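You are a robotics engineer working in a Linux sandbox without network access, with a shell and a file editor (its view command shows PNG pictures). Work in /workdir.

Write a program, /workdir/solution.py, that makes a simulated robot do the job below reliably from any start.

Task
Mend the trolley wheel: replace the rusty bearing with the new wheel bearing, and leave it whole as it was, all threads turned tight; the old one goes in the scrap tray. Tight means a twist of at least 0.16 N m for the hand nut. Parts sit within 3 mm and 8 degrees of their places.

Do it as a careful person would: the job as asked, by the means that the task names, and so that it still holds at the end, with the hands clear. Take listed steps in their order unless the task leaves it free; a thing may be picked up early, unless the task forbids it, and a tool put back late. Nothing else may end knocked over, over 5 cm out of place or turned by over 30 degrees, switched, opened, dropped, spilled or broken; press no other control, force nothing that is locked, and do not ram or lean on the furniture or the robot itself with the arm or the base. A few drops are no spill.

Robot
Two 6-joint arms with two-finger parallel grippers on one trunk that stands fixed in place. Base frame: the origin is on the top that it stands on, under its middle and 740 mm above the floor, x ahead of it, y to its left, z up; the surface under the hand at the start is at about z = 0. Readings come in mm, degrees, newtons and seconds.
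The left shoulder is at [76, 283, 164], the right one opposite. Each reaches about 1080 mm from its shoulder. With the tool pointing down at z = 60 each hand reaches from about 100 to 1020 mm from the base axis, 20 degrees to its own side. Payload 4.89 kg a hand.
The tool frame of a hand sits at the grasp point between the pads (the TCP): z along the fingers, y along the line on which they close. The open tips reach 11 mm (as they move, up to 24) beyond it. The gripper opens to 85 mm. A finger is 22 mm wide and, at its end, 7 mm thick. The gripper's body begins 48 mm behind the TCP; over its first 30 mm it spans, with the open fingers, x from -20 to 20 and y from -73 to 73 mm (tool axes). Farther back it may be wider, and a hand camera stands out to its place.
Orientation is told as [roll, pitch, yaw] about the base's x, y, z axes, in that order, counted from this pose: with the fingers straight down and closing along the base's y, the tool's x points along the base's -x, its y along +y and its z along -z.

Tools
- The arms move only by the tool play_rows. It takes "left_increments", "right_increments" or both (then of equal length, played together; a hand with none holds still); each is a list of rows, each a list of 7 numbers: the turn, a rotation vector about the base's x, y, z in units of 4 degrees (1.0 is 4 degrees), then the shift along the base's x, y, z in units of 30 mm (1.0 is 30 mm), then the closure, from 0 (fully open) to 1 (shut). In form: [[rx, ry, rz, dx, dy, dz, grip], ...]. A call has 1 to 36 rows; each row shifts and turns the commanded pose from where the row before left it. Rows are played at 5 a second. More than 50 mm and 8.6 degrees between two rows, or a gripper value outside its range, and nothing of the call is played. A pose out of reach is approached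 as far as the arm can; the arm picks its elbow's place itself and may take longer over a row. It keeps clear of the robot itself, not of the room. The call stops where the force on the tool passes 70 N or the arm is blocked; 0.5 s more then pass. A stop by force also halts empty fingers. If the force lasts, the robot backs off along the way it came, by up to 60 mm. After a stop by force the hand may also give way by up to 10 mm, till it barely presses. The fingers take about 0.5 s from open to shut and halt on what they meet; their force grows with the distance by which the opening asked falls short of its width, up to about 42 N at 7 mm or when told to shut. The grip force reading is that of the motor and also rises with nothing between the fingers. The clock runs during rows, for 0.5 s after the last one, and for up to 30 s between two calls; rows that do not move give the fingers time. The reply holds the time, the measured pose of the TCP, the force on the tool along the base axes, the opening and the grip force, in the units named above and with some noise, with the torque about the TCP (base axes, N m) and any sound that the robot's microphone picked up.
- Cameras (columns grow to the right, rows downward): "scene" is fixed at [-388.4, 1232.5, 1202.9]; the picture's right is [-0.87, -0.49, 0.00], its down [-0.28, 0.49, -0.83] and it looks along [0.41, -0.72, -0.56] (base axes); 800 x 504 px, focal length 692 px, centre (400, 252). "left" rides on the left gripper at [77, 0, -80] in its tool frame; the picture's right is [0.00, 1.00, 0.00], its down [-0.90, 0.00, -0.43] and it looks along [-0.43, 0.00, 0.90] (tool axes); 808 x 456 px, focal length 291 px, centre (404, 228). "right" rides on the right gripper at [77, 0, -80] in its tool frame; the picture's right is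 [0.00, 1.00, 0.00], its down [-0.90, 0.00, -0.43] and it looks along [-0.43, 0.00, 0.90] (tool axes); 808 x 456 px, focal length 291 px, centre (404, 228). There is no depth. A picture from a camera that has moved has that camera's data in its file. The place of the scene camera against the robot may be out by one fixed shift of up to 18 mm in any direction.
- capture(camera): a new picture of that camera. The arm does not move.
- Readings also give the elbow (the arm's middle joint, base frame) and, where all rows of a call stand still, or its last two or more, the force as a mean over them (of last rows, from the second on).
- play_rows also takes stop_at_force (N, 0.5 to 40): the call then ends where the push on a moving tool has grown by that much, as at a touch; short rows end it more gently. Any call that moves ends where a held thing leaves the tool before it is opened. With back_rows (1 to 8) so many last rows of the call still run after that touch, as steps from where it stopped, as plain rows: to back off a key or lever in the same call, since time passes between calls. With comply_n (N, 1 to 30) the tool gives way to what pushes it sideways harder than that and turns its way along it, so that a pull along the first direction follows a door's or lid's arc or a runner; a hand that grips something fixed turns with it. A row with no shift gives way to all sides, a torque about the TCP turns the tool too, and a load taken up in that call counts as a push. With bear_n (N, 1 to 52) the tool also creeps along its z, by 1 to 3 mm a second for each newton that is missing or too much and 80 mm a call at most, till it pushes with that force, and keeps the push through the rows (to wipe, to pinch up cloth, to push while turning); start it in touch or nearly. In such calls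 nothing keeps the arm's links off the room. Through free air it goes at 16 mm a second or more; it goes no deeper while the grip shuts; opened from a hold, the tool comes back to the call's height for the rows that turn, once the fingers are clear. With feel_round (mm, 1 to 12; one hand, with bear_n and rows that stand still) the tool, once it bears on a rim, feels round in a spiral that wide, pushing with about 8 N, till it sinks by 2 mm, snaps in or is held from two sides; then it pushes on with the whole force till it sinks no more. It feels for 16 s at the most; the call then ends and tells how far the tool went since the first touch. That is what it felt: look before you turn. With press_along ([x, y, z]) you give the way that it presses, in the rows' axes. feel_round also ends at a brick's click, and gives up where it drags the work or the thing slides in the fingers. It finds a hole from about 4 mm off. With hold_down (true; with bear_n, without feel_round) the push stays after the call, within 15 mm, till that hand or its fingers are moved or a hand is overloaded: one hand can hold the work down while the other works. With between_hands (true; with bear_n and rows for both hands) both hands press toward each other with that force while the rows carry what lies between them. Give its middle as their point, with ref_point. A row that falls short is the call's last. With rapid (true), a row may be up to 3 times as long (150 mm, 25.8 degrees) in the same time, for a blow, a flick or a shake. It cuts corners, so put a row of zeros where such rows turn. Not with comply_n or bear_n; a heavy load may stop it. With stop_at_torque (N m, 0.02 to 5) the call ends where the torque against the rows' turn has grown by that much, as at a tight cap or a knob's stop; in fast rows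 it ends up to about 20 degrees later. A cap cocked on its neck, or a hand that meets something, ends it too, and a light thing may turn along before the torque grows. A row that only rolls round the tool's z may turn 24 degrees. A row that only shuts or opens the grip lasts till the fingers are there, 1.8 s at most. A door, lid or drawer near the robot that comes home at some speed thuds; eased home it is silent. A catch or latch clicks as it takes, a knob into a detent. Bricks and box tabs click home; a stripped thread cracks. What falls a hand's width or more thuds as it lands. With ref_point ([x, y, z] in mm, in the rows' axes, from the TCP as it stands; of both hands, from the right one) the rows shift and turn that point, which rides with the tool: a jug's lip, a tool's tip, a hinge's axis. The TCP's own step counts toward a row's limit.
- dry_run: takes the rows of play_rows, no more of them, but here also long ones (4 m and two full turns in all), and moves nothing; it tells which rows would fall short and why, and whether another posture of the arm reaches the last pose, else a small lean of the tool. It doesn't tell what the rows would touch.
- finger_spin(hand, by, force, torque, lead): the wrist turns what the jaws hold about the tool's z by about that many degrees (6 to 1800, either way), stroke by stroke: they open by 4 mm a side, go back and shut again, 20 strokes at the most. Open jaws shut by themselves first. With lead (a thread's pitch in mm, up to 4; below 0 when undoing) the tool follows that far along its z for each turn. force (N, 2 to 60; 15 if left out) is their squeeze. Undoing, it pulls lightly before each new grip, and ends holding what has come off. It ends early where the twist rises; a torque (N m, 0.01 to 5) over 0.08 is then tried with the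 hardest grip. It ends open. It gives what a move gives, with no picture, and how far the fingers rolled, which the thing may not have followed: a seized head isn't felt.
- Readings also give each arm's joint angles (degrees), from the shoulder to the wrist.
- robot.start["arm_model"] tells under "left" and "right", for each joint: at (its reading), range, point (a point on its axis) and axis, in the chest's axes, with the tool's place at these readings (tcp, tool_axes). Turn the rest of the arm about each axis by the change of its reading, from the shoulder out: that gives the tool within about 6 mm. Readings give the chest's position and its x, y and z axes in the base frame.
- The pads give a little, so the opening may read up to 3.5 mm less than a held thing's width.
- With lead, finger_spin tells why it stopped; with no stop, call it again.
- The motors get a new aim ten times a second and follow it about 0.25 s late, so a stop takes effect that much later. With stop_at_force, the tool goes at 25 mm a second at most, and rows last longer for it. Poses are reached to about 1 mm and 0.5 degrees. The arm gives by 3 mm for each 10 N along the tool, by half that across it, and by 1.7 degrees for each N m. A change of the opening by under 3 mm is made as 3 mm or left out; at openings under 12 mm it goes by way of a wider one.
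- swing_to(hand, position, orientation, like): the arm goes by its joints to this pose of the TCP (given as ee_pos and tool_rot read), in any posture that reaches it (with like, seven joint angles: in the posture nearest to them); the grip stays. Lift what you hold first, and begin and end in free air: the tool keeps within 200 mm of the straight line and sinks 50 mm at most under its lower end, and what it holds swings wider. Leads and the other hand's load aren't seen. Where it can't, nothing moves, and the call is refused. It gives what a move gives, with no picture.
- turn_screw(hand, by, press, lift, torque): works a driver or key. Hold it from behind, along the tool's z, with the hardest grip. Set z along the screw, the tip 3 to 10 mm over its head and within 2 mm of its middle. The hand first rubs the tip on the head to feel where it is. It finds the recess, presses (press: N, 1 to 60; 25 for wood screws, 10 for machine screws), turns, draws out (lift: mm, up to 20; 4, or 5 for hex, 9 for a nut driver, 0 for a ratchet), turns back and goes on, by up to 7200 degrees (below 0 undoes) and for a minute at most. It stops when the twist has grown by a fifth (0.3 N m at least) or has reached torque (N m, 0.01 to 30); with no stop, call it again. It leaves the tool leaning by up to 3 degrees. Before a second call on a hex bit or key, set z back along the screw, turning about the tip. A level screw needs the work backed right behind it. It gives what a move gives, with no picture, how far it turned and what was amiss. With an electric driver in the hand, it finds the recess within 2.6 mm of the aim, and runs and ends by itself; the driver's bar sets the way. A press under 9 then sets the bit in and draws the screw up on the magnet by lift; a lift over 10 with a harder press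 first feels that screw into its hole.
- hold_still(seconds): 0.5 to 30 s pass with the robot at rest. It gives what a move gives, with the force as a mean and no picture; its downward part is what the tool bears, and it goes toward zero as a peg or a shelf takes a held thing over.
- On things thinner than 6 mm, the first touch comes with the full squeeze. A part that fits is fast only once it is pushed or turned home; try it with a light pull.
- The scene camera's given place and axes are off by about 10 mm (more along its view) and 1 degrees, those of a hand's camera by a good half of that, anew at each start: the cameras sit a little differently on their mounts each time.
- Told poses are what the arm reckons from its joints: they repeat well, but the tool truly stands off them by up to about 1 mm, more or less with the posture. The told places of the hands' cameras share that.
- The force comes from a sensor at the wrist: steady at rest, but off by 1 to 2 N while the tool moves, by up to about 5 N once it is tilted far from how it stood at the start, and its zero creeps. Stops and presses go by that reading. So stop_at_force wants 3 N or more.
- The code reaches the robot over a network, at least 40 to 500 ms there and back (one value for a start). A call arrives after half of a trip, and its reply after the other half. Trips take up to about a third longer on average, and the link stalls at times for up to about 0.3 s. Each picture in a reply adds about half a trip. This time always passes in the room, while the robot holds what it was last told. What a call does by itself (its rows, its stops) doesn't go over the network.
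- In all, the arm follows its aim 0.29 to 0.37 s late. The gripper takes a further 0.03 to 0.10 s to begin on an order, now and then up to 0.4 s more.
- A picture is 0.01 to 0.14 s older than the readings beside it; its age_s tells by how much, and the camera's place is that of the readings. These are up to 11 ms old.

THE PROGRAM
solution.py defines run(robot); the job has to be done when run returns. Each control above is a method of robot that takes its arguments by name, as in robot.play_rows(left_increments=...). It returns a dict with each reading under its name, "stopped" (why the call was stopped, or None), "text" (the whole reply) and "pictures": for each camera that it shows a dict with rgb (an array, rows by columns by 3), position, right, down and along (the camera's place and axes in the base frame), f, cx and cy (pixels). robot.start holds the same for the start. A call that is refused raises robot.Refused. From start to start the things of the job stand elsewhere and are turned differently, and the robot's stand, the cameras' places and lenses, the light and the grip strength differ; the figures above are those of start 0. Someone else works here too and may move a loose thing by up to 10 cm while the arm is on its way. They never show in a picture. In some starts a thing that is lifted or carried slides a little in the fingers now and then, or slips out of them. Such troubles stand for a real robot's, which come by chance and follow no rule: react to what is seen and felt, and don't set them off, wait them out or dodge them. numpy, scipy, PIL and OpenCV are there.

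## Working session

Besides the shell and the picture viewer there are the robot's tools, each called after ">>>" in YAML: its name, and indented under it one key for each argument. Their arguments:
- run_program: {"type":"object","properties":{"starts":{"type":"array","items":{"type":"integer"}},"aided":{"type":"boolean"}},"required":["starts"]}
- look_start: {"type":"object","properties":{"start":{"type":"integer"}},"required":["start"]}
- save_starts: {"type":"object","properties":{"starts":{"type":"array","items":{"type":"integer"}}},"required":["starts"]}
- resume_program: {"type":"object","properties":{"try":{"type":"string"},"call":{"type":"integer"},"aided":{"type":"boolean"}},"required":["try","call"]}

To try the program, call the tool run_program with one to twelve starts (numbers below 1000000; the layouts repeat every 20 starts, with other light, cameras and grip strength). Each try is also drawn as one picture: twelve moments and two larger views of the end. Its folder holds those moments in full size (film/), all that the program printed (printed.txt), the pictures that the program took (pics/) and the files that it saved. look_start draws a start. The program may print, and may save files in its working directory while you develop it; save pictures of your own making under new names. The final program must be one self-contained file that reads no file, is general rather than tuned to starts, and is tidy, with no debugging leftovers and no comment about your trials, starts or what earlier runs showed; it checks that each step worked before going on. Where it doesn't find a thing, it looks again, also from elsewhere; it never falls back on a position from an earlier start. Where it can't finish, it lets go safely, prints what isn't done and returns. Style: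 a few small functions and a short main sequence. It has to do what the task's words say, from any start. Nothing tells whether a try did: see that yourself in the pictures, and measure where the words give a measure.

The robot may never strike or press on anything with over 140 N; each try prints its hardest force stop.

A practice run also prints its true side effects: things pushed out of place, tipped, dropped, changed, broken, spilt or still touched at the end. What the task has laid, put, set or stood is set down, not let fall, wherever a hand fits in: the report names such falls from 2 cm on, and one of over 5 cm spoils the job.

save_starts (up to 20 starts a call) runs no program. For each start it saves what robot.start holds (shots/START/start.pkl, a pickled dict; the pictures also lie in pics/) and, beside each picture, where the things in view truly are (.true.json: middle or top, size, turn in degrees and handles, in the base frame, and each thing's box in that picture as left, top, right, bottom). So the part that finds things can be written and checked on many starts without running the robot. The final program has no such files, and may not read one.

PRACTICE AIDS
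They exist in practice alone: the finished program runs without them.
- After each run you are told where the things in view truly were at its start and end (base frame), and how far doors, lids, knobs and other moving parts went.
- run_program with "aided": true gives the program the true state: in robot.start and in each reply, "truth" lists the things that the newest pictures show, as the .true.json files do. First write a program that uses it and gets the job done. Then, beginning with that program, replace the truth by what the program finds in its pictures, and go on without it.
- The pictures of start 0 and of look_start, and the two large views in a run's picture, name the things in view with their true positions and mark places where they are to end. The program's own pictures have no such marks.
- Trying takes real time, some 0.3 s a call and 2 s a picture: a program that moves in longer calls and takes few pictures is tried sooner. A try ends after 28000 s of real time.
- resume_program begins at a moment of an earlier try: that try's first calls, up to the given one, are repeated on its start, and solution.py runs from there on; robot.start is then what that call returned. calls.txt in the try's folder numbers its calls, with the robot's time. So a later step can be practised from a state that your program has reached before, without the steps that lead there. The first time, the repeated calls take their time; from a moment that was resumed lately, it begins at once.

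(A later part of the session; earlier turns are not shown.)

View /tmp/sheet0.png

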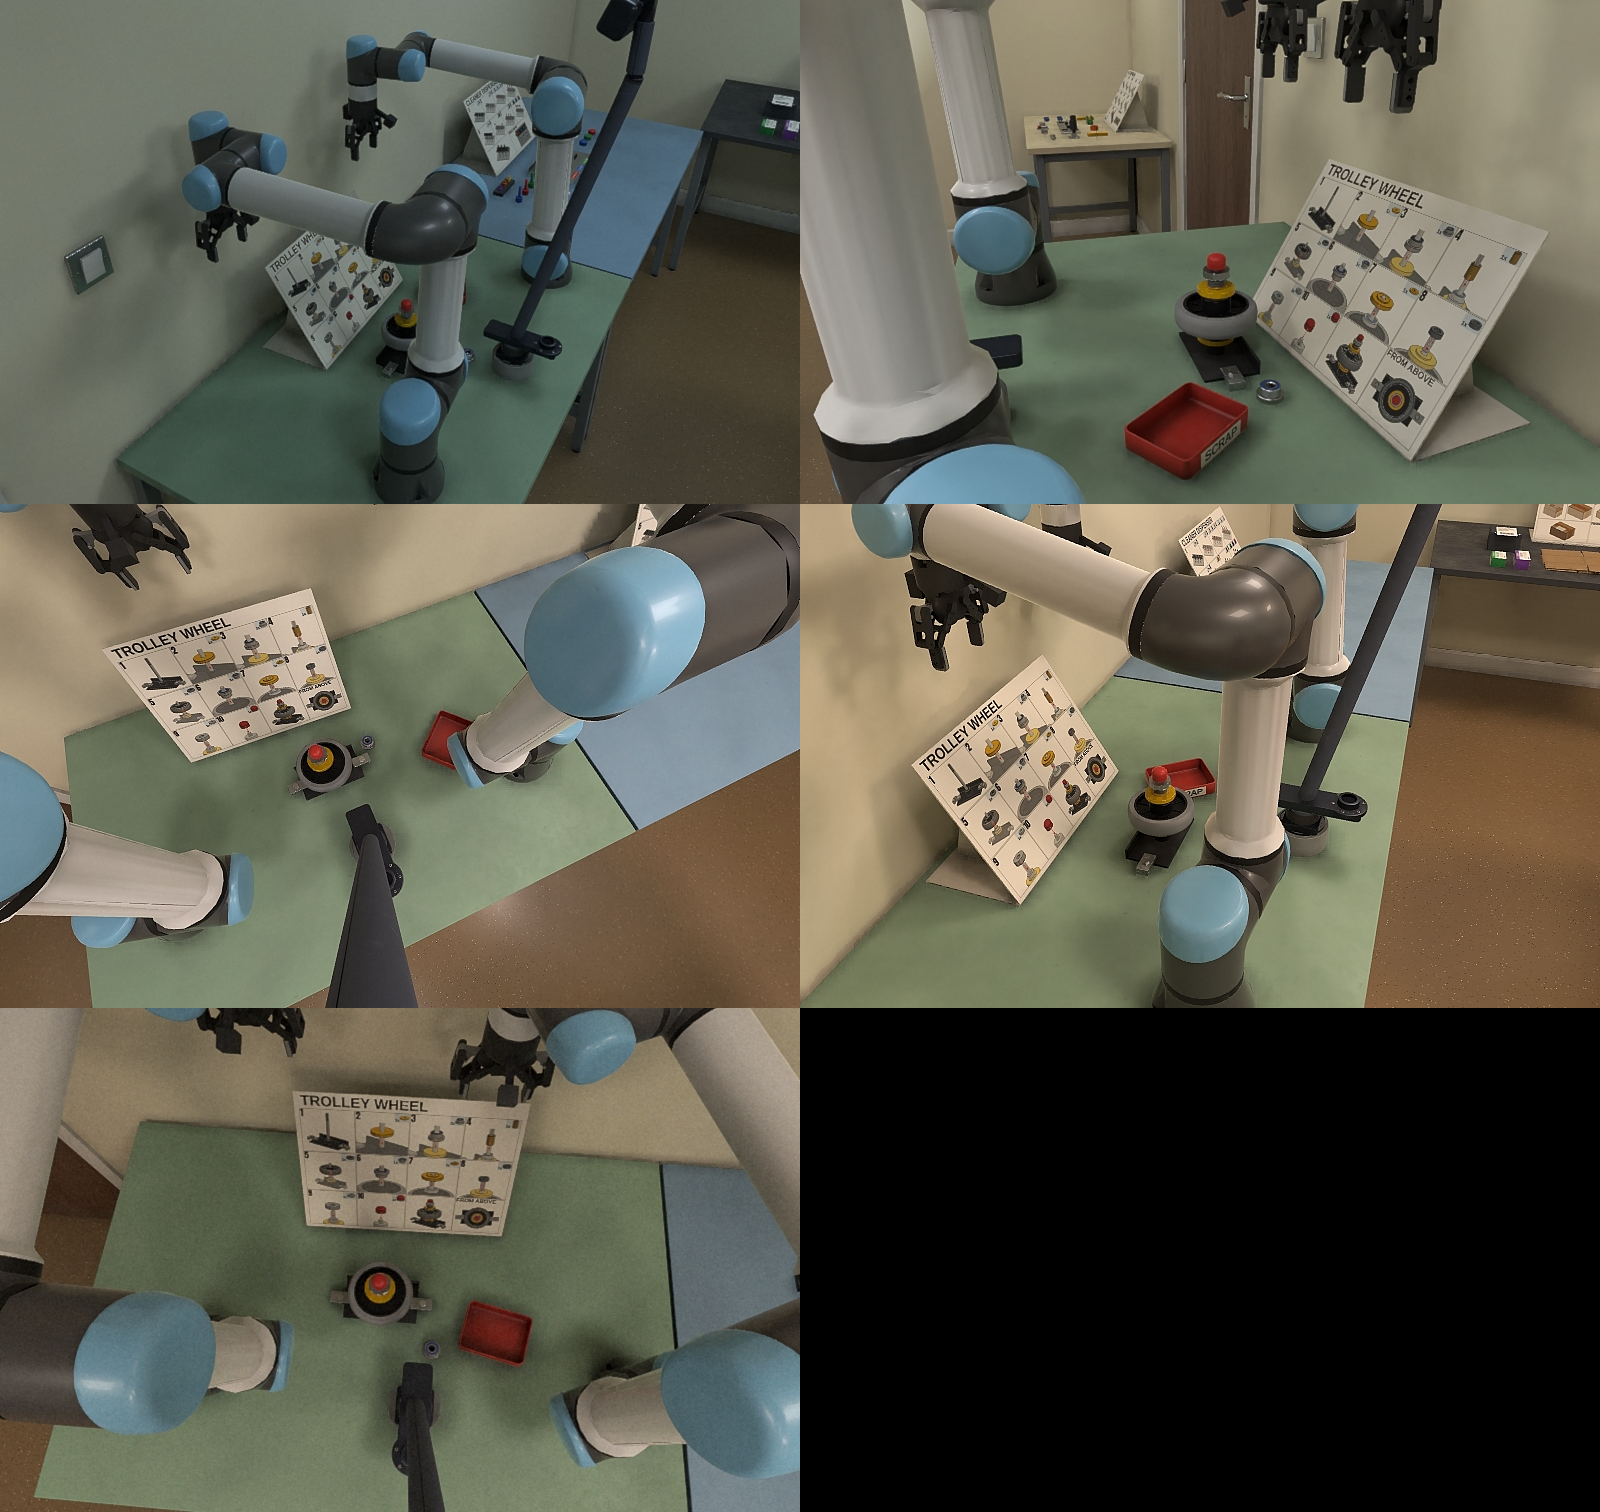

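View /tmp/sheet3.png

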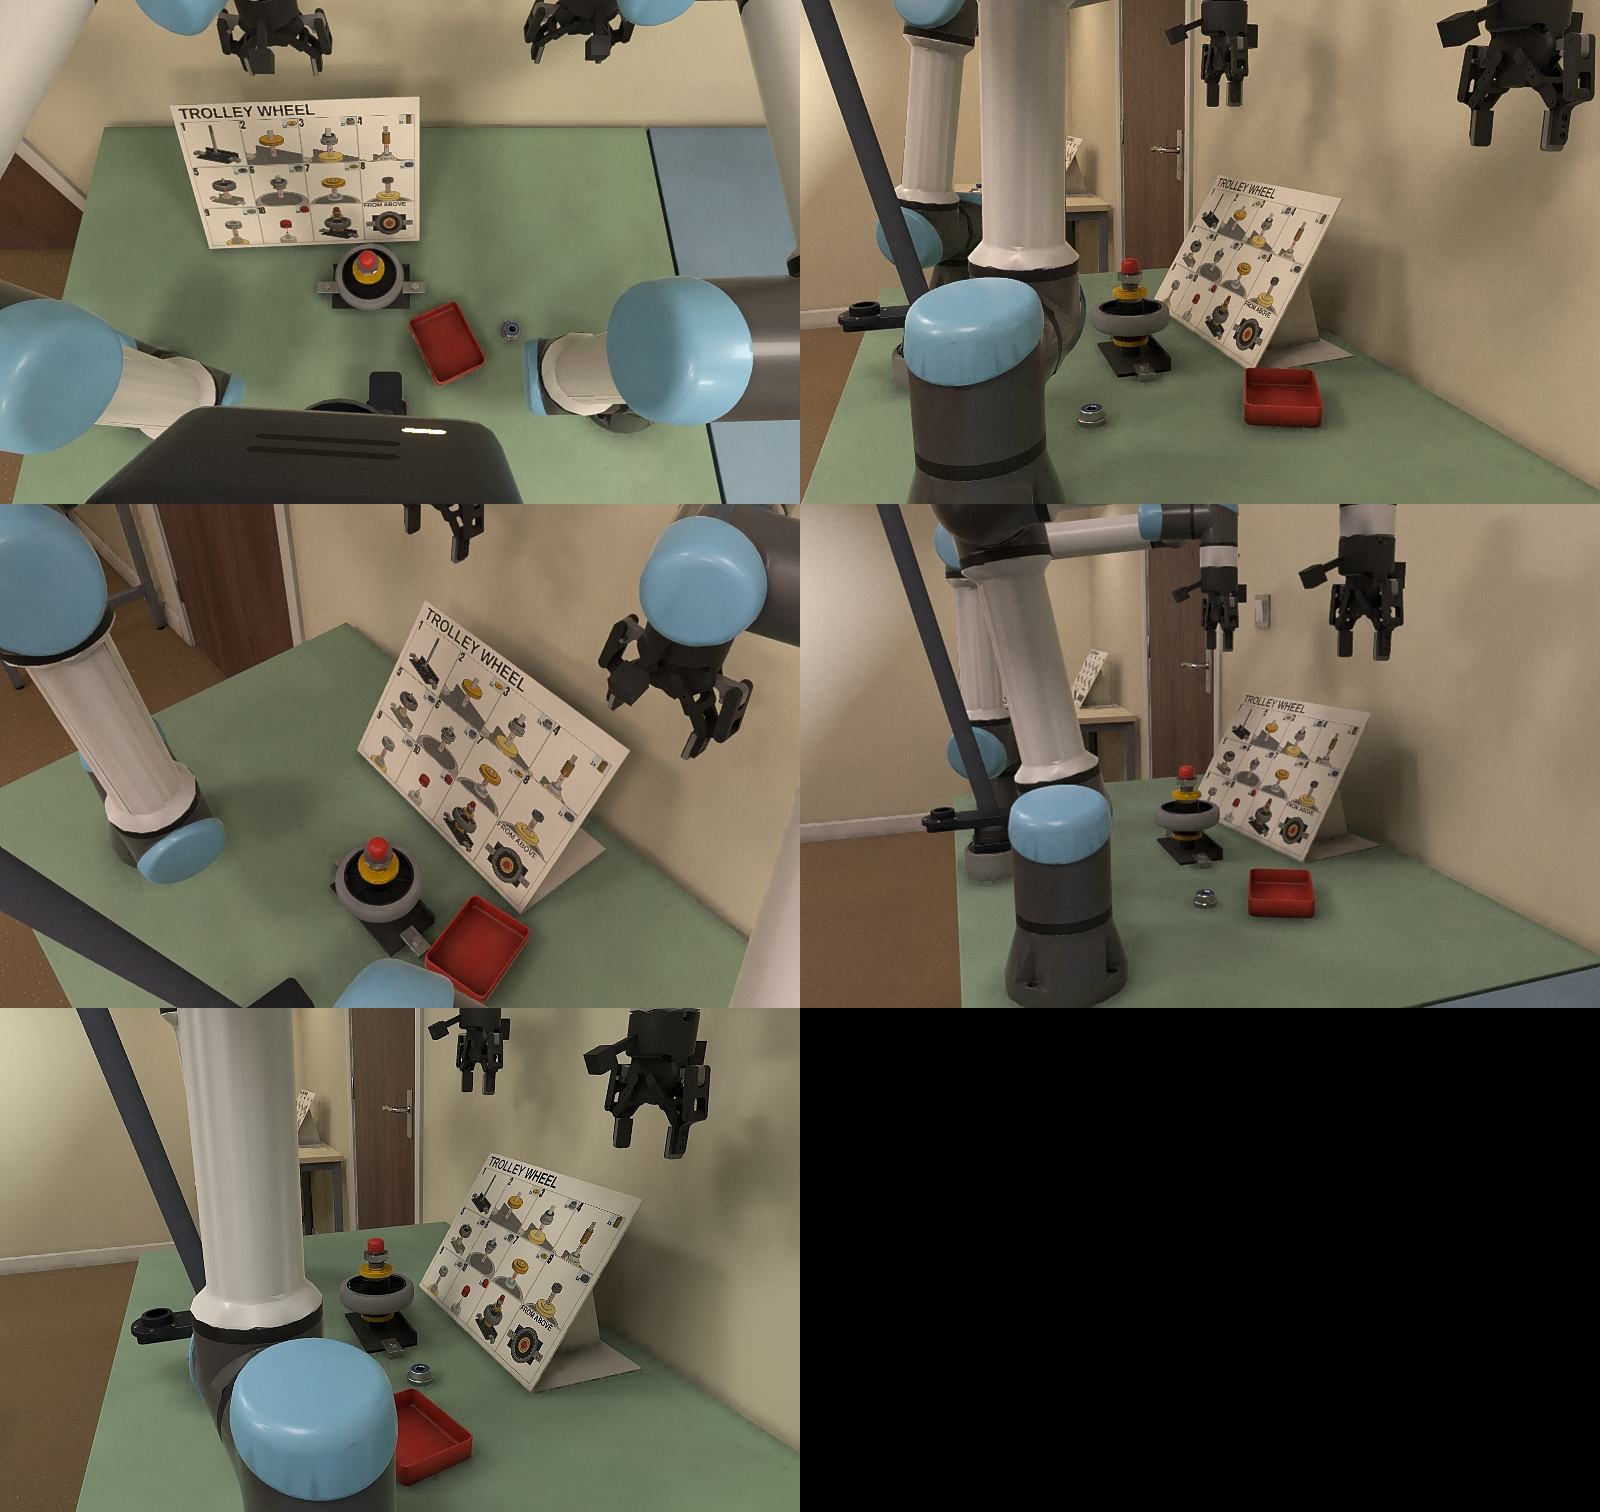

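```bash
mkdir -p /workdir/dev; cd /workdir; cat > dev/base.py <<'EOF'
import json, pickle
import numpy as np
from PIL import Image
from scipy.spatial.transform import Rotation as Rot

DOWN = np.diag([-1.0, 1.0, -1.0])

def rot(roll=0, pitch=0, yaw=0):
    return Rot.from_euler('xyz', [roll, pitch, yaw], degrees=True)

class Arm:
    def __init__(self, robot, side):
        self.robot, self.side = robot, side
        self.grip = 0.0
        self.read(robot.start)
    def read(self, r):
        self.last = r
        s = self.side
        self.pos = np.array(r[s + '_ee_pos'], float)
        self.rot = rot(*r[s + '_tool_rot'])
        self.force = np.array(r[s + '_ft_force'], float)
        self.torque = np.array(r[s + '_torque'], float)
        self.width = r[s + '_gripper_width']
        return r
    def play(self, rows, **kw):
        r = self.robot.play_rows(**{self.side + '_increments': [[float(v) for v in x] for x in rows]}, **kw)
        return self.read(r)
    def rows(self, pos=None, R=None, step=40, astep=8):
        d = np.zeros(3) if pos is None else np.array(pos, float) - self.pos
        w = np.zeros(3) if R is None else np.degrees((R * self.rot.inv()).as_rotvec())
        n = int(max(1, np.ceil(np.linalg.norm(d) / step), np.ceil(np.linalg.norm(w) / astep)))
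        return [[*(w / n / 4), *(d / n / 30), self.grip]] * n
    def move(self, pos=None, R=None, step=40, astep=8, **kw):
        rows = self.rows(pos, R, step, astep)
        for i in range(0, len(rows), 36):
            r = self.play(rows[i:i + 36], **kw)
            if r['stopped']: break
        return r
    def set_grip(self, g, n=1):
        self.grip = g
        return self.play([[0, 0, 0, 0, 0, 0, g]] * n)
    def show(self, tag=''):
        r = self.last; s = self.side
        print(tag, 't', r['time'], 'pos', self.pos, 'rot', r[s + '_tool_rot'], 'F', self.force, 'T', self.torque, 'w', self.width, 'gf', r[s + '_gripper_force'], 'stop', r['stopped'], 'pics', list(r.get('pictures', {})))
    def snap(self, name, cam=None):
        cam = cam or self.side
        r = self.robot.capture(camera=cam)
        p = r['pictures'][cam]
        pickle.dump({'pic': p, 'truth': r.get('truth'), 'pos': self.pos, 'rot': self.rot.as_matrix()}, open(name + '.pkl', 'wb'))
        Image.fromarray(p['rgb']).save(name + '.png')
        return r

def truth(r):
    t = r.get('truth')
    return t
EOF
cat dev/base.py > solution.py; cat >> solution.py <<'EOF'

def run(robot):
    print(robot.start.get('truth'))
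    print([m for m in dir(robot) if not m.startswith('_')])
    A = Arm(robot, 'right'); L = Arm(robot, 'left')
    c = np.array([254., 82, 0])
    L.move([400, 420, 400]); L.show()
    r = A.move([330, 33, 380], rot(0, 0, 0)); A.show(); print(r['text']); print(r.keys())
    r = A.snap('top1'); print(r['text'], r.keys()); print(r.get('truth'))
    A.move([400, 33, 270], rot(0, -30, 0)); A.show(); A.snap('leaf')
    A.move([420, 120, 240], rot(0, -30, 0)); A.show(); A.snap('leafL')
    A.move([420, -60, 240], rot(0, -30, 0)); A.show(); A.snap('leafR')
    A.move([254, 82, 260], rot(0, 0, 0)); A.show(); A.snap('w260')
    A.move([254, 82, 195], rot(0, 0, 0)); A.show(); A.snap('w195')
    A.move([254, -40, 195], rot(0, 0, 90)); A.show(); A.snap('side1')
    A.move([254, -20, 130], rot(0, -35, 90)); A.show(); A.snap('side2')
    A.move([254, -40, 250], rot(0, 0, 90)); A.show()
    A.move([254, -40, 380], rot(0, 25, 0)); A.show(); A.snap('survey')
EOF
```

```text
(no output)
```

>>> run_program:
  starts: [0]
  aided: true

```text
start 0: the program ran to its end; ended at 32 s after 20 calls; force stops 0; side effects: none; picture: runs/002_start0/film.png
truly, at the start (base frame, mm): wheel bearing middle [109.0, 22.0, 10.0], turned 177.0 degrees; thread guard middle [254.0, 82.0, 113.0], turned -90.0 degrees; spoked wheel middle [254.0, 82.0, 72.0], turned -90.0 degrees; hand nut middle [254.0, 82.0, 135.0], turned -90.0 degrees; hub cap middle [254.0, 82.0, 156.0], turned -90.0 degrees; light switch rocker middle [636.0, 600.0, 453.0], turned to 7.0 degrees (shut -7.0, open 7.0); leaflet middle [497.0, 33.0, 133.0], turned -87.0 degrees
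truly, at the end (base frame, mm): wheel bearing middle [109.0, 22.0, 10.0], turned 177.0 degrees; thread guard middle [254.0, 82.0, 113.0], turned -90.0 degrees; spoked wheel middle [254.0, 82.0, 72.0], turned -90.0 degrees; hand nut middle [254.0, 82.0, 135.0], turned -90.0 degrees; hub cap middle [254.0, 82.0, 156.0], turned -90.0 degrees; scrap tray top [282.0, -180.0, 4.0], turned 27.0 degrees; light switch rocker middle [636.0, 600.0, 453.0], turned to 7.0 degrees (shut -7.0, open 7.0); leaflet middle [497.0, 33.0, 133.0], turned -87.0 degrees; scrap tray middle [282.0, -180.0, 15.0], turned 27.0 degrees
truly, parts that move: light switch rocker turns from -7 (shut) to 7 (open) degrees: 7 at the start, 7 to 7 on the way, 7 at the end
st axes', 'truth', 'pictures'])
taken dict_keys(['stopped', 'text', 'taken', 'truth', 'pictures'])
[{'name': 'wheel bearing', 'centre': [109.0, 22.0, 10.0], 'size': [38.0, 38.0, 19.0], 'yaw': 177.0, 'tilt': 0, 'foot_top_z': [0.0, 19.0]}, {'name': 'thread guard', 'centre': [254.0, 82.0, 113.0], 'size': [56.0, 56.0, 11.0], 'yaw': -90.0, 'tilt': 0, 'foot_top_z': [107.0, 118.0]}, {'name': 'spoked wheel', 'centre': [254.0, 82.0, 72.0], 'size': [125.0, 125.0, 54.0], 'yaw': -90.0, 'tilt': 0, 'foot_top_z': [45.0, 99.0]}, {'name': 'hand nut', 'centre': [254.0, 82.0, 135.0], 'size': [40.0, 40.0, 15.0], 'yaw': -90.0, 'tilt': 0, 'foot_top_z': [128.0, 143.0]}, {'name': 'hub cap', 'centre': [254.0, 82.0, 156.0], 'size': [28.0, 28.0, 20.0], 'yaw': -90.0, 'tilt': 0, 'foot_top_z': [146.0, 166.0]}, {'name': 'scrap tray', 'top': [282.0, -180.0, 4.0], 'size': [120.0, 90.0], 'yaw': 27.0}, {'name': 'light switch rocker', 'centre': [636.0, 600.0, 453.0], 'handles': [[636.0, 600.0, 433.0]], 'moves': 'turns', 'axis': [0.0, -1.0, 0.0], 'pivot': [637.0, 600.0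, 453.0], 'now': 7.0, 'shut_open': [-7.0, 7.0]}, {'name': 'leaflet', 'centre': [497.0, 33.0, 133.0], 'size': [420.0, 193.0, 265.0], 'yaw': -87.0, 'tilt': 0, 'foot_top_z': [0.0, 265.0]}, {'name': 'scrap tray', 'centre': [282.0, -180.0, 15.0], 'size': [130.0, 100.0, 30.0], 'yaw': 27.0, 'tilt': 0, 'foot_top_z': [0.0, 30.0]}]
 t 7.2 pos [400.1  33.2 270.1] rot [0.2, -29.6, -0.2] F [ 0.4 -0.5  0.5] T [0.08 0.1  0.03] w 85.1 gf 0.1 stop None pics []
 t 9.7 pos [420.5 119.5 240.1] rot [-0.3, -30.1, 0.3] F [ 0.5 -0.3  0.2] T [0.07 0.09 0.03] w 85.1 gf 0.1 stop None pics []
 t 12.5 pos [419.2 -59.4 239.4] rot [0.1, -30.1, 0.2] F [ 1.1 -0.4  0.6] T [0.06 0.22 0.02] w 85.1 gf 0.1 stop None pics []
 t 15.6 pos [254.6  81.5 260.6] rot [-0.2, -0.2, -0.1] F [0.6 0.5 0. ] T [-0.07  0.08  0.  ] w 85.1 gf 0.1 stop None pics []
 t 17.8 pos [253.9  82.4 195. ] rot [0.2, 0.3, -0.1] F [ 0.1 -0.1  0.4] T [0.03 0.   0.01] w 85.1 gf 0.0 stop None pics []
 t 22.1 pos [254.3 -40.3 194.7] rot [-0.1, 0.0, 90.0] F [ 0.1  0.3 -0.3] T [-0.04  0.01  0.  ] w 85.1 gf 0.0 stop None pics []
 t 24.9 pos [253.8 -19.7 130.7] rot [-0.1, -34.9, 90.1] F [ 0.7  0.5 -1.3] T [0.04 0.07 0.04] w 85.1 gf 0.1 stop None pics []
 t 27.7 pos [253.7 -40.1 249.9] rot [-0.2, -0.3, 90.1] F [ 0.1  0.2 -0.2] T [-0.02  0.    0.  ] w 85.1 gf 0.1 stop None pics []
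 t 31.2 pos [254.1 -40.2 379.5] rot [0.3, 25.1, -0.4] F [-0.9  0.6 -0.6] T [-0.07 -0.12  0.03] w 85.1 gf 0.0 stop None pics []
```

```bash
cd /workdir/runs/002_start0; ls . pics film; head -c 5000 printed.txt; cat calls.txt
```

```text
.:
calls.txt
film
film.png
leaf.pkl
leaf.png
leafL.pkl
leafL.png
leafR.pkl
leafR.png
pics
printed.txt
side1.pkl
side1.png
side2.pkl
side2.png
solution.py
survey.pkl
survey.png
top1.pkl
top1.png
w195.pkl
w195.png
w260.pkl
w260.png

film:
00_0s.png
01_7s.png
02_7s.png
03_13s.png
04_13s.png
05_18s.png
06_18s.png
07_25s.png
08_25s.png
09_31s.png
10_31s.png
11_32s.png

pics:
000_left.json
000_left.png
000_right.json
000_right.png
000_scene.json
000_scene.png
003_right.json
003_right.png
006_right.json
006_right.png
008_right.json
008_right.png
011_right.json
011_right.png
013_right.json
013_right.png
016_right.json
016_right.png
018_right.json
018_right.png
021_right.json
021_right.png
025_right.json
025_right.png
[{'name': 'wheel bearing', 'centre': [109.0, 22.0, 10.0], 'size': [38.0, 38.0, 19.0], 'yaw': 177.0, 'tilt': 0, 'foot_top_z': [0.0, 19.0]}, {'name': 'thread guard', 'centre': [254.0, 82.0, 113.0], 'size': [56.0, 56.0, 11.0], 'yaw': -90.0, 'tilt': 0, 'foot_top_z': [107.0, 118.0]}, {'name': 'spoked wheel', 'centre': [254.0, 82.0, 72.0], 'size': [125.0, 125.0, 54.0], 'yaw': -90.0, 'tilt': 0, 'foot_top_z': [45.0, 99.0]}, {'name': 'hand nut', 'centre': [254.0, 82.0, 135.0], 'size': [40.0, 40.0, 15.0], 'yaw': -90.0, 'tilt': 0, 'foot_top_z': [128.0, 143.0]}, {'name': 'hub cap', 'centre': [254.0, 82.0, 156.0], 'size': [28.0, 28.0, 20.0], 'yaw': -90.0, 'tilt': 0, 'foot_top_z': [146.0, 166.0]}, {'name': 'light switch rocker', 'centre': [636.0, 600.0, 453.0], 'handles': [[636.0, 600.0, 433.0]], 'moves': 'turns', 'axis': [0.0, -1.0, 0.0], 'pivot':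 [637.0, 600.0, 453.0], 'now': 7.0, 'shut_open': [-7.0, 7.0]}, {'name': 'leaflet', 'centre': [497.0, 33.0, 133.0], 'size': [420.0, 193.0, 265.0], 'yaw': -87.0, 'tilt': 0, 'foot_top_z': [0.0, 265.0]}]
['Refused', 'start']
 t 1.9 pos [399.9 419.7 399.8] rot [-0.1, -0.2, 0.0] F [-0.2 -0.3 -0.1] T [ 0.04 -0.02 -0.01] w 85.1 gf 0.1 stop None pics []
 t 4.6 pos [329.5  32.7 380.5] rot [-0.1, -0.2, 0.0] F [ 0.4 -0.1  0. ] T [ 0.04  0.03 -0.01] w 85.1 gf 0.1 stop None pics []
time: 4.6
left_ee_pos: [400.2, 419.7, 399.9]
left_tool_rot: [0.0, 0.0, 0.0]
left_ft_force: [0.3, -0.2, -0.2]
left_torque: [0.02, 0.04, -0.01]
left_gripper_width: 85.1
left_gripper_force: 0.0
left_joint angles: [-23.1, -23.5, 0.0, 100.5, 77.0, 90.0, -23.1]
left_elbow: [-93.0, 347.0, 553.9]
right_ee_pos: [329.5, 32.7, 380.5]
right_tool_rot: [-0.1, -0.2, 0.0]
right_ft_force: [0.4, -0.1, 0.0]
right_torque: [0.04, 0.03, -0.01]
right_gripper_width: 85.1
right_gripper_force: 0.1
right_joint angles: [44.6, 2.6, 0.0, 82.5, 85.1, 90.2, 44.6]
right_elbow: [69.4, -402.0, 588.8]
right joints allow a turn about the tool's z of: [130.0, -220.0]
chest position: [0.2, -0.0, 164.1]
chest axes: [[1.0, 0.0, 0.0], [0.0, 1.0, 0.0], [0.0, 0.0, 1.0]]
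dict_keys(['stopped', 'text', 'time', 'left_ee_pos', 'left_tool_rot', 'left_ft_force', 'left_torque', 'left_gripper_width', 'left_gripper_force', 'left_joint angles', 'left_elbow', 'right_ee_pos', 'right_tool_rot', 'right_ft_force', 'right_torque', 'right_gripper_width', 'right_gripper_force', 'right_joint angles', 'right_elbow', "right joints allow a turn about the tool's z of", 'chest position', 'chest axes', 'truth', 'pictures'])
taken dict_keys(['stopped', 'text', 'taken', 'truth', 'pictures'])
[{'name': 'wheel bearing', 'centre': [109.0, 22.0, 10.0], 'size': [38.0, 38.0, 19.0], 'yaw': 177.0, 'tilt': 0, 'foot_top_z': [0.0, 19.0]}, {'name': 'thread guard', 'centre': [254.0, 82.0, 113.0], 'size': [56.0, 56.0, 11.0], 'yaw': -90.0, 'tilt': 0, 'foot_top_z': [107.0, 118.0]}, {'name': 'spoked wheel', 'centre': [254.0, 82.0, 72.0], 'size': [125.0, 125.0, 54.0], 'yaw': -90.0, 'tilt': 0, 'foot_top_z': [45.0, 99.0]}, {'name': 'hand nut', 'centre': [254.0, 82.0, 135.0], 'size': [40.0, 40.0, 15.0], 'yaw': -90.0, 'tilt': 0, 'foot_top_z': [128.0, 143.0]}, {'name': 'hub cap', 'centre': [254.0, 82.0, 156.0], 'size': [28.0, 28.0, 20.0], 'yaw': -90.0, 'tilt': 0, 'foot_top_z': [146.0, 166.0]}, {'name': 'scrap tray', 'top': [282.0, -180.0, 4.0], 'size': [120.0, 90.0], 'yaw': 27.0}, {'name': 'light switch rocker', 'centre': [636.0, 600.0, 453.0], 'handles': [[636.0, 600.0, 433.0]], 'moves': 'turns', 'axis': [0.0, -1.0, 0.0], 'pivot': [637.0, 600.0, 453.0], 'now': 7.0, 'shut_open': [-7.0, 7.0]}, {'name': 'leaflet', 'centre': [497.0, 33.0, 133.0], 'size': [420.0, 193.0, 265.0], 'yaw': -87.0, 'tilt': 0, 'foot_top_z': [0.0, 265.0]}, {'name': 'scrap tray', 'centre': [282.0, -180.0, 15.0], 'size': [130.0, 100.0, 30.0], 'yaw': 27.0, 'tilt': 0, 'foot_top_z': [0.0, 30.0]}]
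 t 7.2 pos [400.1  33.2 270.1] rot [0.2, -29.6, -0.2] F [ 0.4 -0.5  0.5] T [0.08 0.1  0.03] w 85.1 gf 0.1 stop None pics []
 t 9.7 pos [420.5 119.5 240.1] rot [-0.3, -30.1, 0.3] F [ 0.5 -0.3  0.2] T [0.07 0.09 0.03] w 85.1 gf 0.1 stop None pics []
 t 12.5 pos [419.2 -59.4 239.4] rot [0.1, -30.1, 0.2] F [ 1.1 -0.4  0.6] T [0.06 0.22 0.02] w 85.1 gf 0.1 stop None pics []
 t 15.6 pos [254.6  81.5 260.6] rot [-0.2, -0.2, -0.1] F [0.6 0.5 0. ] T [-0.07  0.08  0.  ] w 85.1 gf 0.1 stop None pics []
 t 17.8 pos [253.9  82.4 195. ] rot [0.2, 0.3, -0.1] F [ 0.1 -0.1  0.4] T [0.03 0.   0.01] w 85.1 gf 0.0 stop None pics []
 t 22.1 pos [254.3 -40.3 194.7] rot [-0.1, 0.0, 90.0] F [ 0.1  0.3 -0.3] T [-0.04  0.01  0.  ] w 85.1 gf 0.0 stop None pics []
 t 24.9 pos [253.8 -19.7 130.7] rot [-0.1, -34.9, 90.1] F [ 0.7  0.5 -1.3] T [0.04 0.07 0.04] w 85.1 gf 0.1 stop None pics []
 t 27.7 pos [253.7 -40.1 249.9] rot [-0.2, -0.3, 90.1] F [ 0.1  0.2 -0.2] T [-0.02  0.    0.  ] w 85.1 gf 0.1 stop None pics []
 t 31.2 pos [254.1 -40.2 379.5] rot [0.3, 25.1, -0.4] F [-0.9  0.6 -0.6] T [-0.07 -0.12  0.03] w 85.1 gf 0.0 stop None pics []
1 1.9 s play_rows
2 4.6 s play_rows
3 5.0 s capture
4 7.2 s play_rows
5 7.6 s capture
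6 9.7 s play_rows
7 10.1 s capture
8 12.5 s play_rows
9 12.9 s capture
10 15.6 s play_rows
11 15.9 s capture
12 17.8 s play_rows
13 18.2 s capture
14 22.1 s play_rows
15 22.4 s capture
16 24.9 s play_rows
17 25.3 s capture
18 27.7 s play_rows
19 31.2 s play_rows
20 31.6 s capture
```

View /workdir/runs/002_start0/film.png

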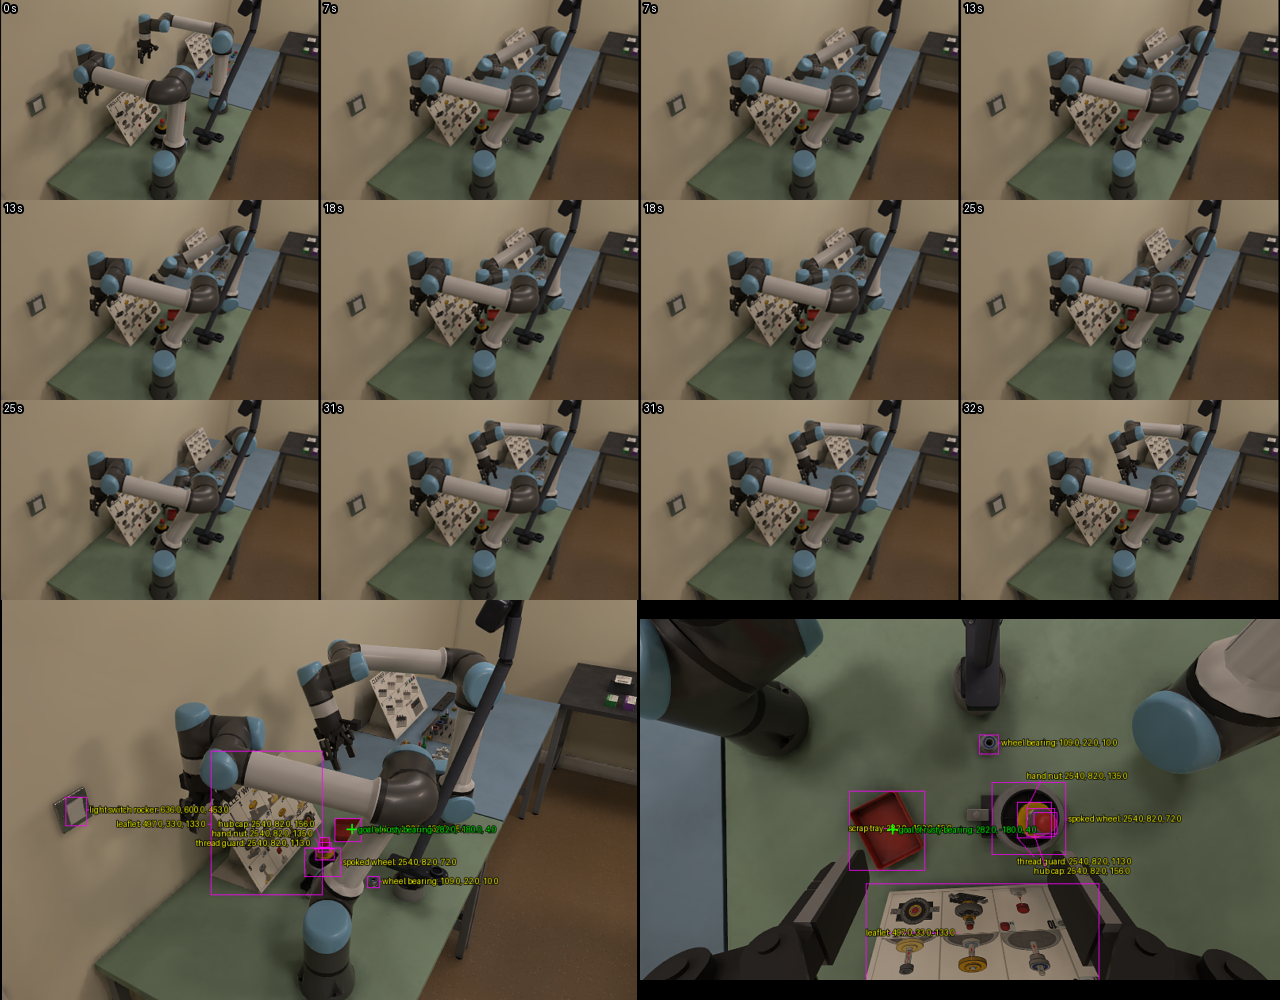

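```bash
cd /workdir/runs/002_start0; python3 -c "
from PIL import Image
im=Image.new('RGB',(1616,912))
for j,n in enumerate(['w260','w195','side1','side2']):
    im.paste(Image.open(n+'.png').rotate(180),((j%2)*808,(j//2)*456))
im.save('/tmp/a.png')
im=Image.new('RGB',(1616,1824))
for j,n in enumerate(['leafL','leafR']):
    im.paste(Image.open(n+'.png').rotate(180).resize((1616,912),Image.LANCZOS),(0,j*912))
im.save('/tmp/b.png')
"
```

```text
(no output)
```

View /tmp/a.png

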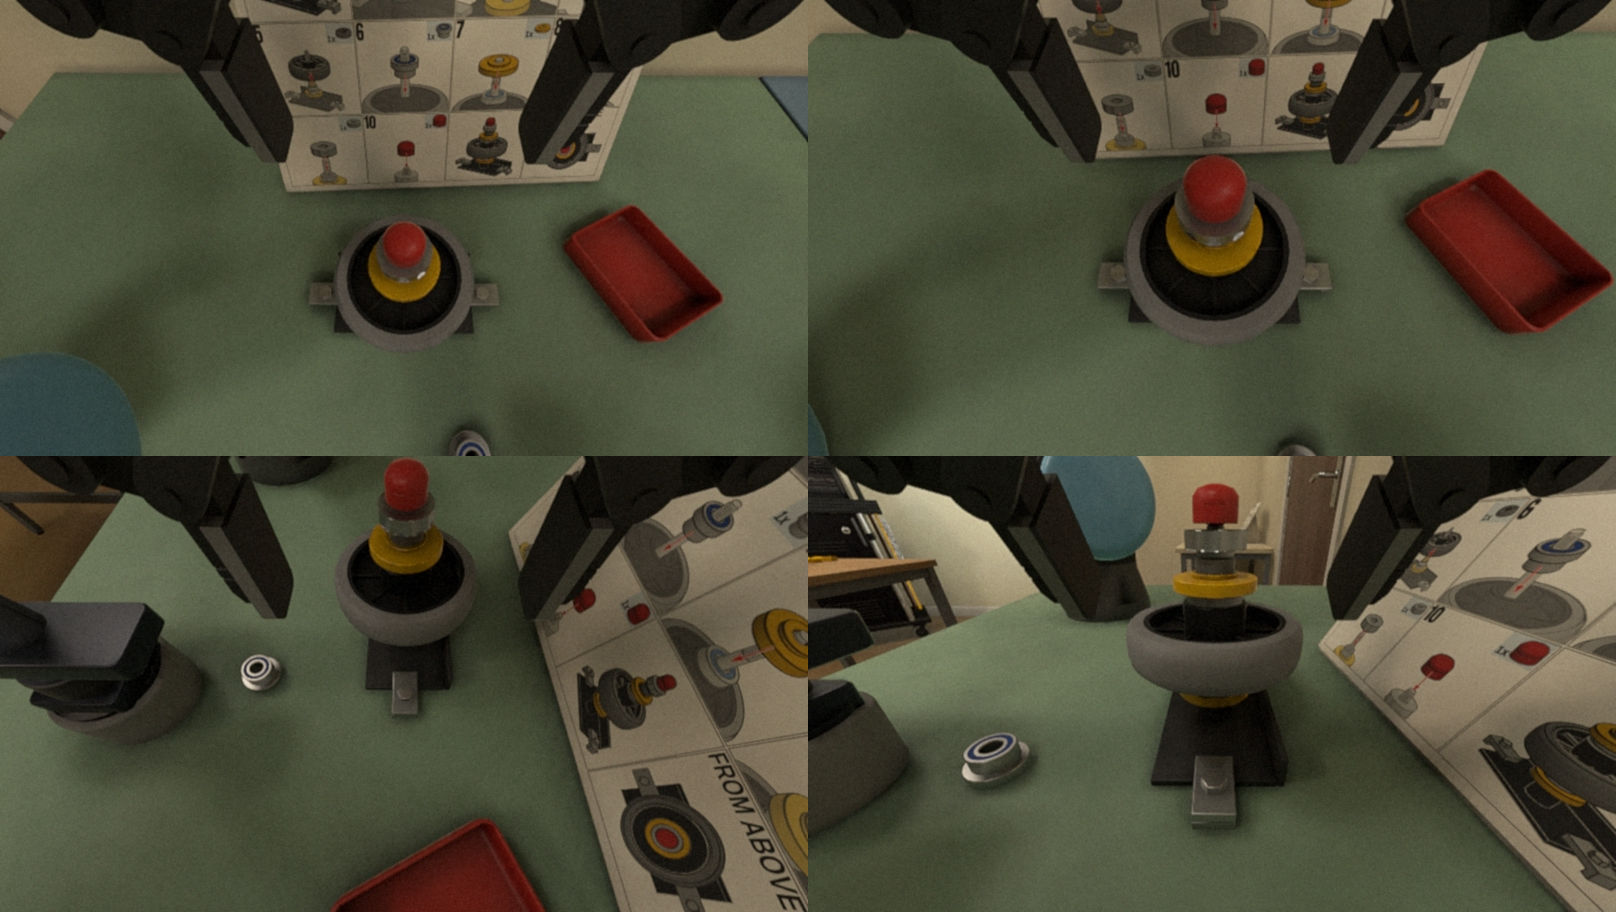

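View /tmp/b.png

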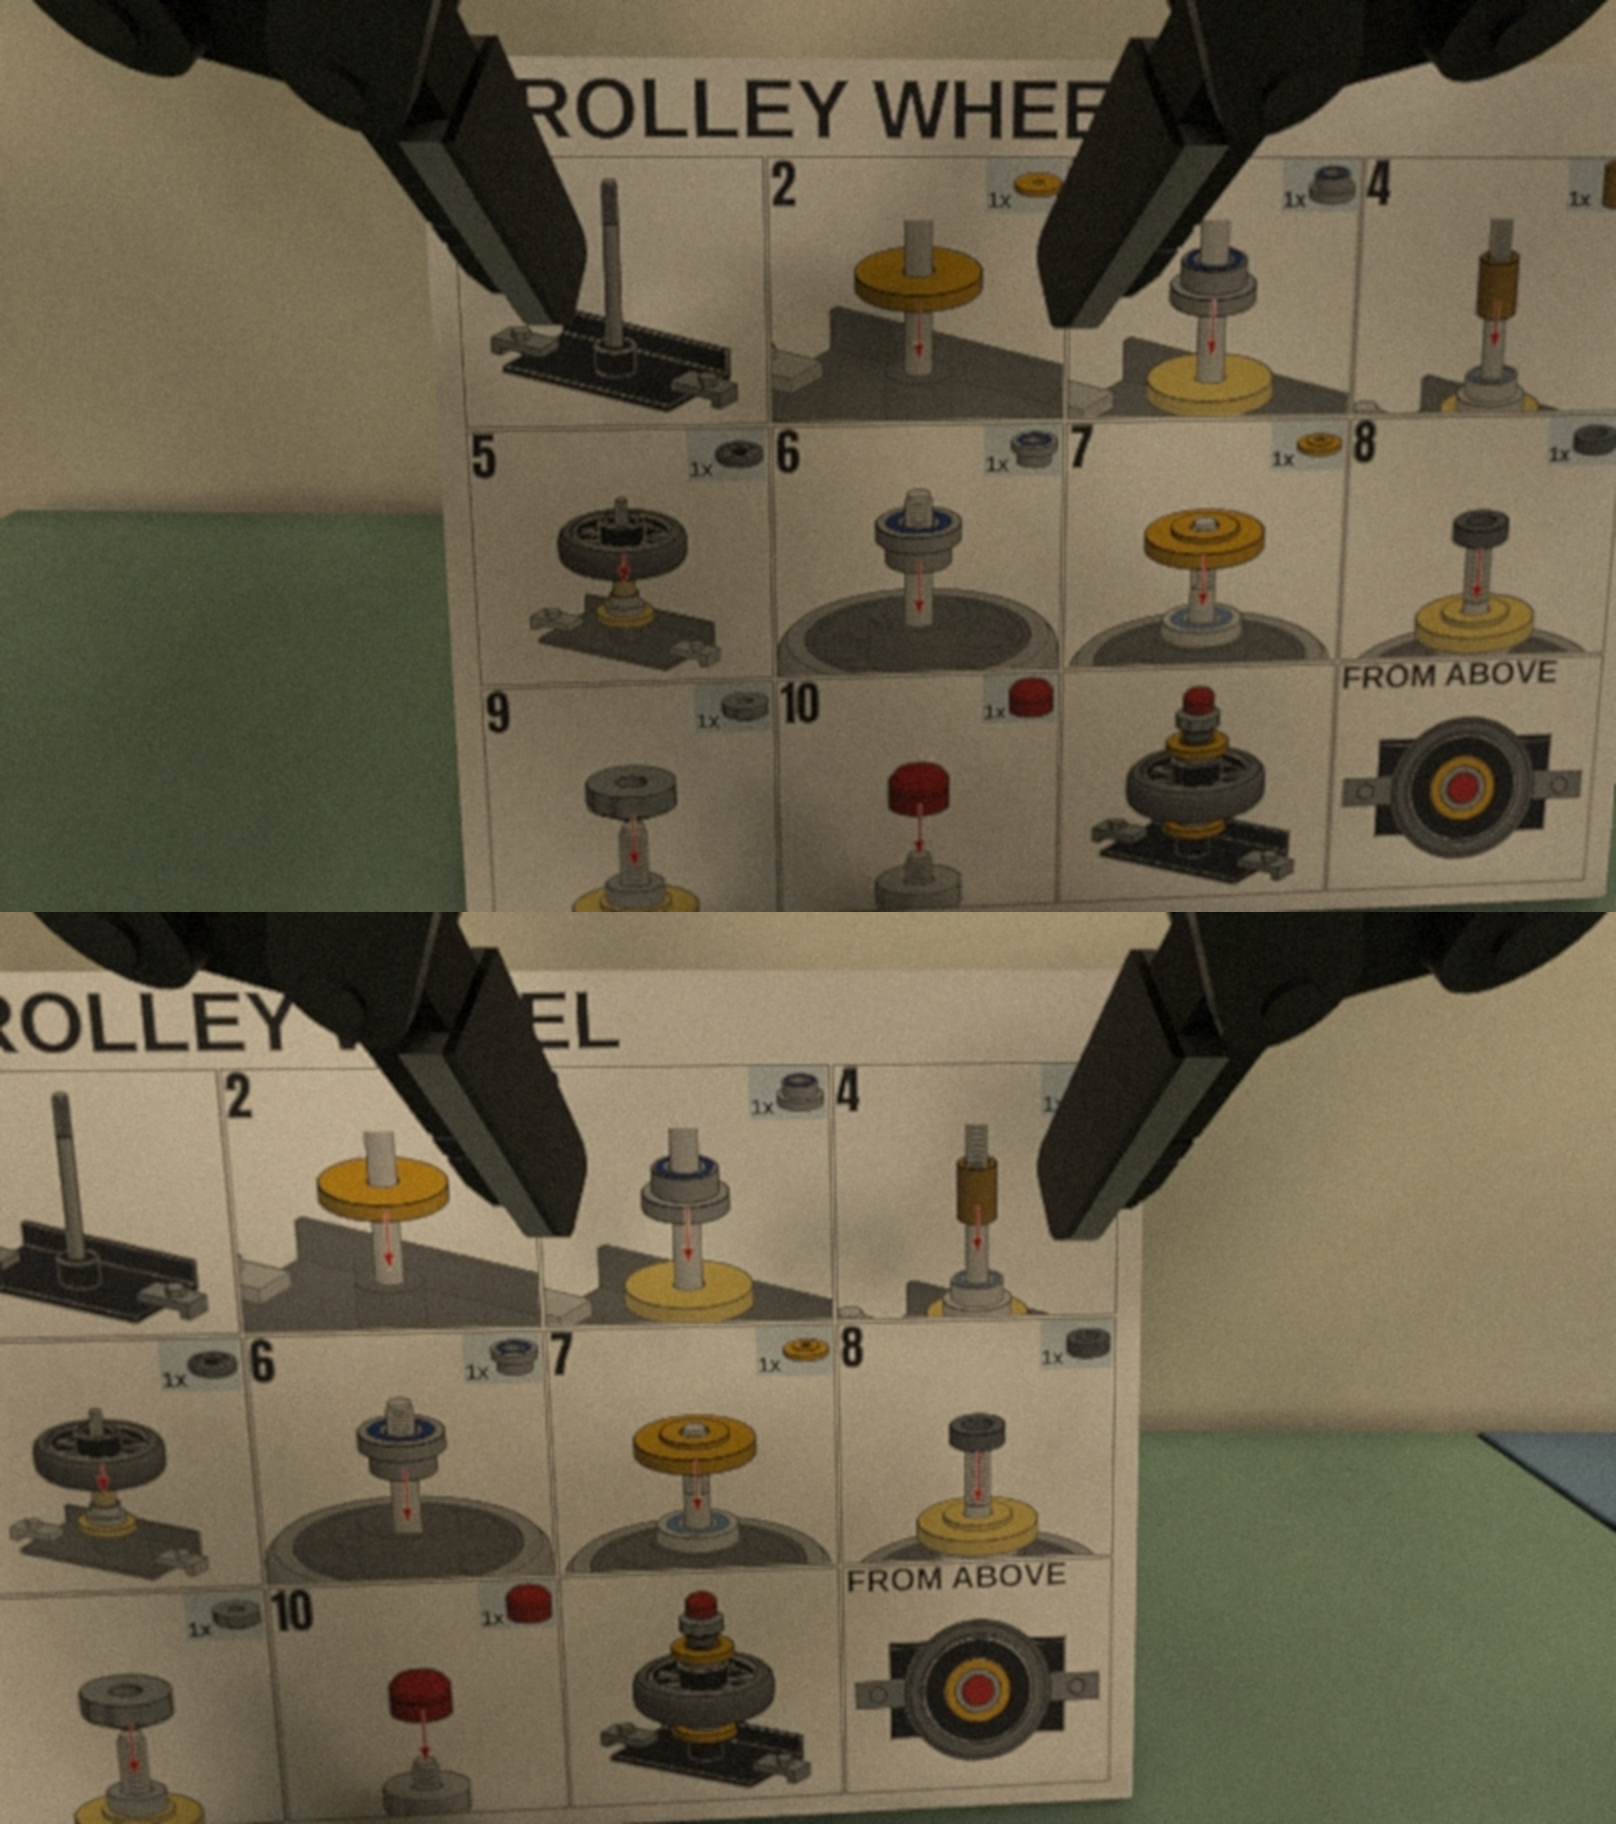

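```bash
cd /workdir; cat dev/base.py > solution.py; cat >> solution.py <<'EOF'

def g(w): return 1 - w / 85

def run(robot):
    A = Arm(robot, 'right'); L = Arm(robot, 'left')
    L.move([380, 620, 420]); L.show()
    A.move([254, 82, 380], rot(0, 0, 0)); A.show()
    A.move([254, 82, 230], rot(0, 0, 0)); A.show()
    for i in range(3):
        A.play([[0]*7]*2); A.show('zero')
    for i in range(6):
        A.play([[0,0,0,0.2/30,0,0,0]]); A.show('tiny x')
    for i in range(4):
        A.move([254, 82, 230], rot(0, 0, 0)); A.show('corr')
    for w in (70, 60, 45):
        A.set_grip(g(w)); A.show('w%d' % w)
    A.move([254, 82, 172], rot(0, 0, 0)); A.show()
    A.snap('cap0')
    A.set_grip(g(20), 2); A.show('closed')
    A.snap('cap1')
    for i in range(10):
        A.play([[0,0,0,0,0,1.5/30,A.grip]]); A.show('pull')
    A.move([254, 82, 230]); A.show()
    A.snap('cap2')
    A.move([254, 280, 230]); A.show()
    A.move([254, 280, 40]); A.show()
    r = A.move([254, 280, 20], stop_at_force=4); A.show(); print(r['text'])
    A.set_grip(g(45), 2); A.show()
    A.move([254, 280, 230]); A.show()
    A.set_grip(0)
    A.move([254, 82, 190]); A.show()
    r = A.snap('nut0'); print(r['truth'])
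    A.move([254, -20, 190], rot(0, 0, 90)); A.show()
    A.move([254, 20, 160], rot(0, -40, 90)); A.show(); A.snap('side')
EOF
```

```text
(no output)
```

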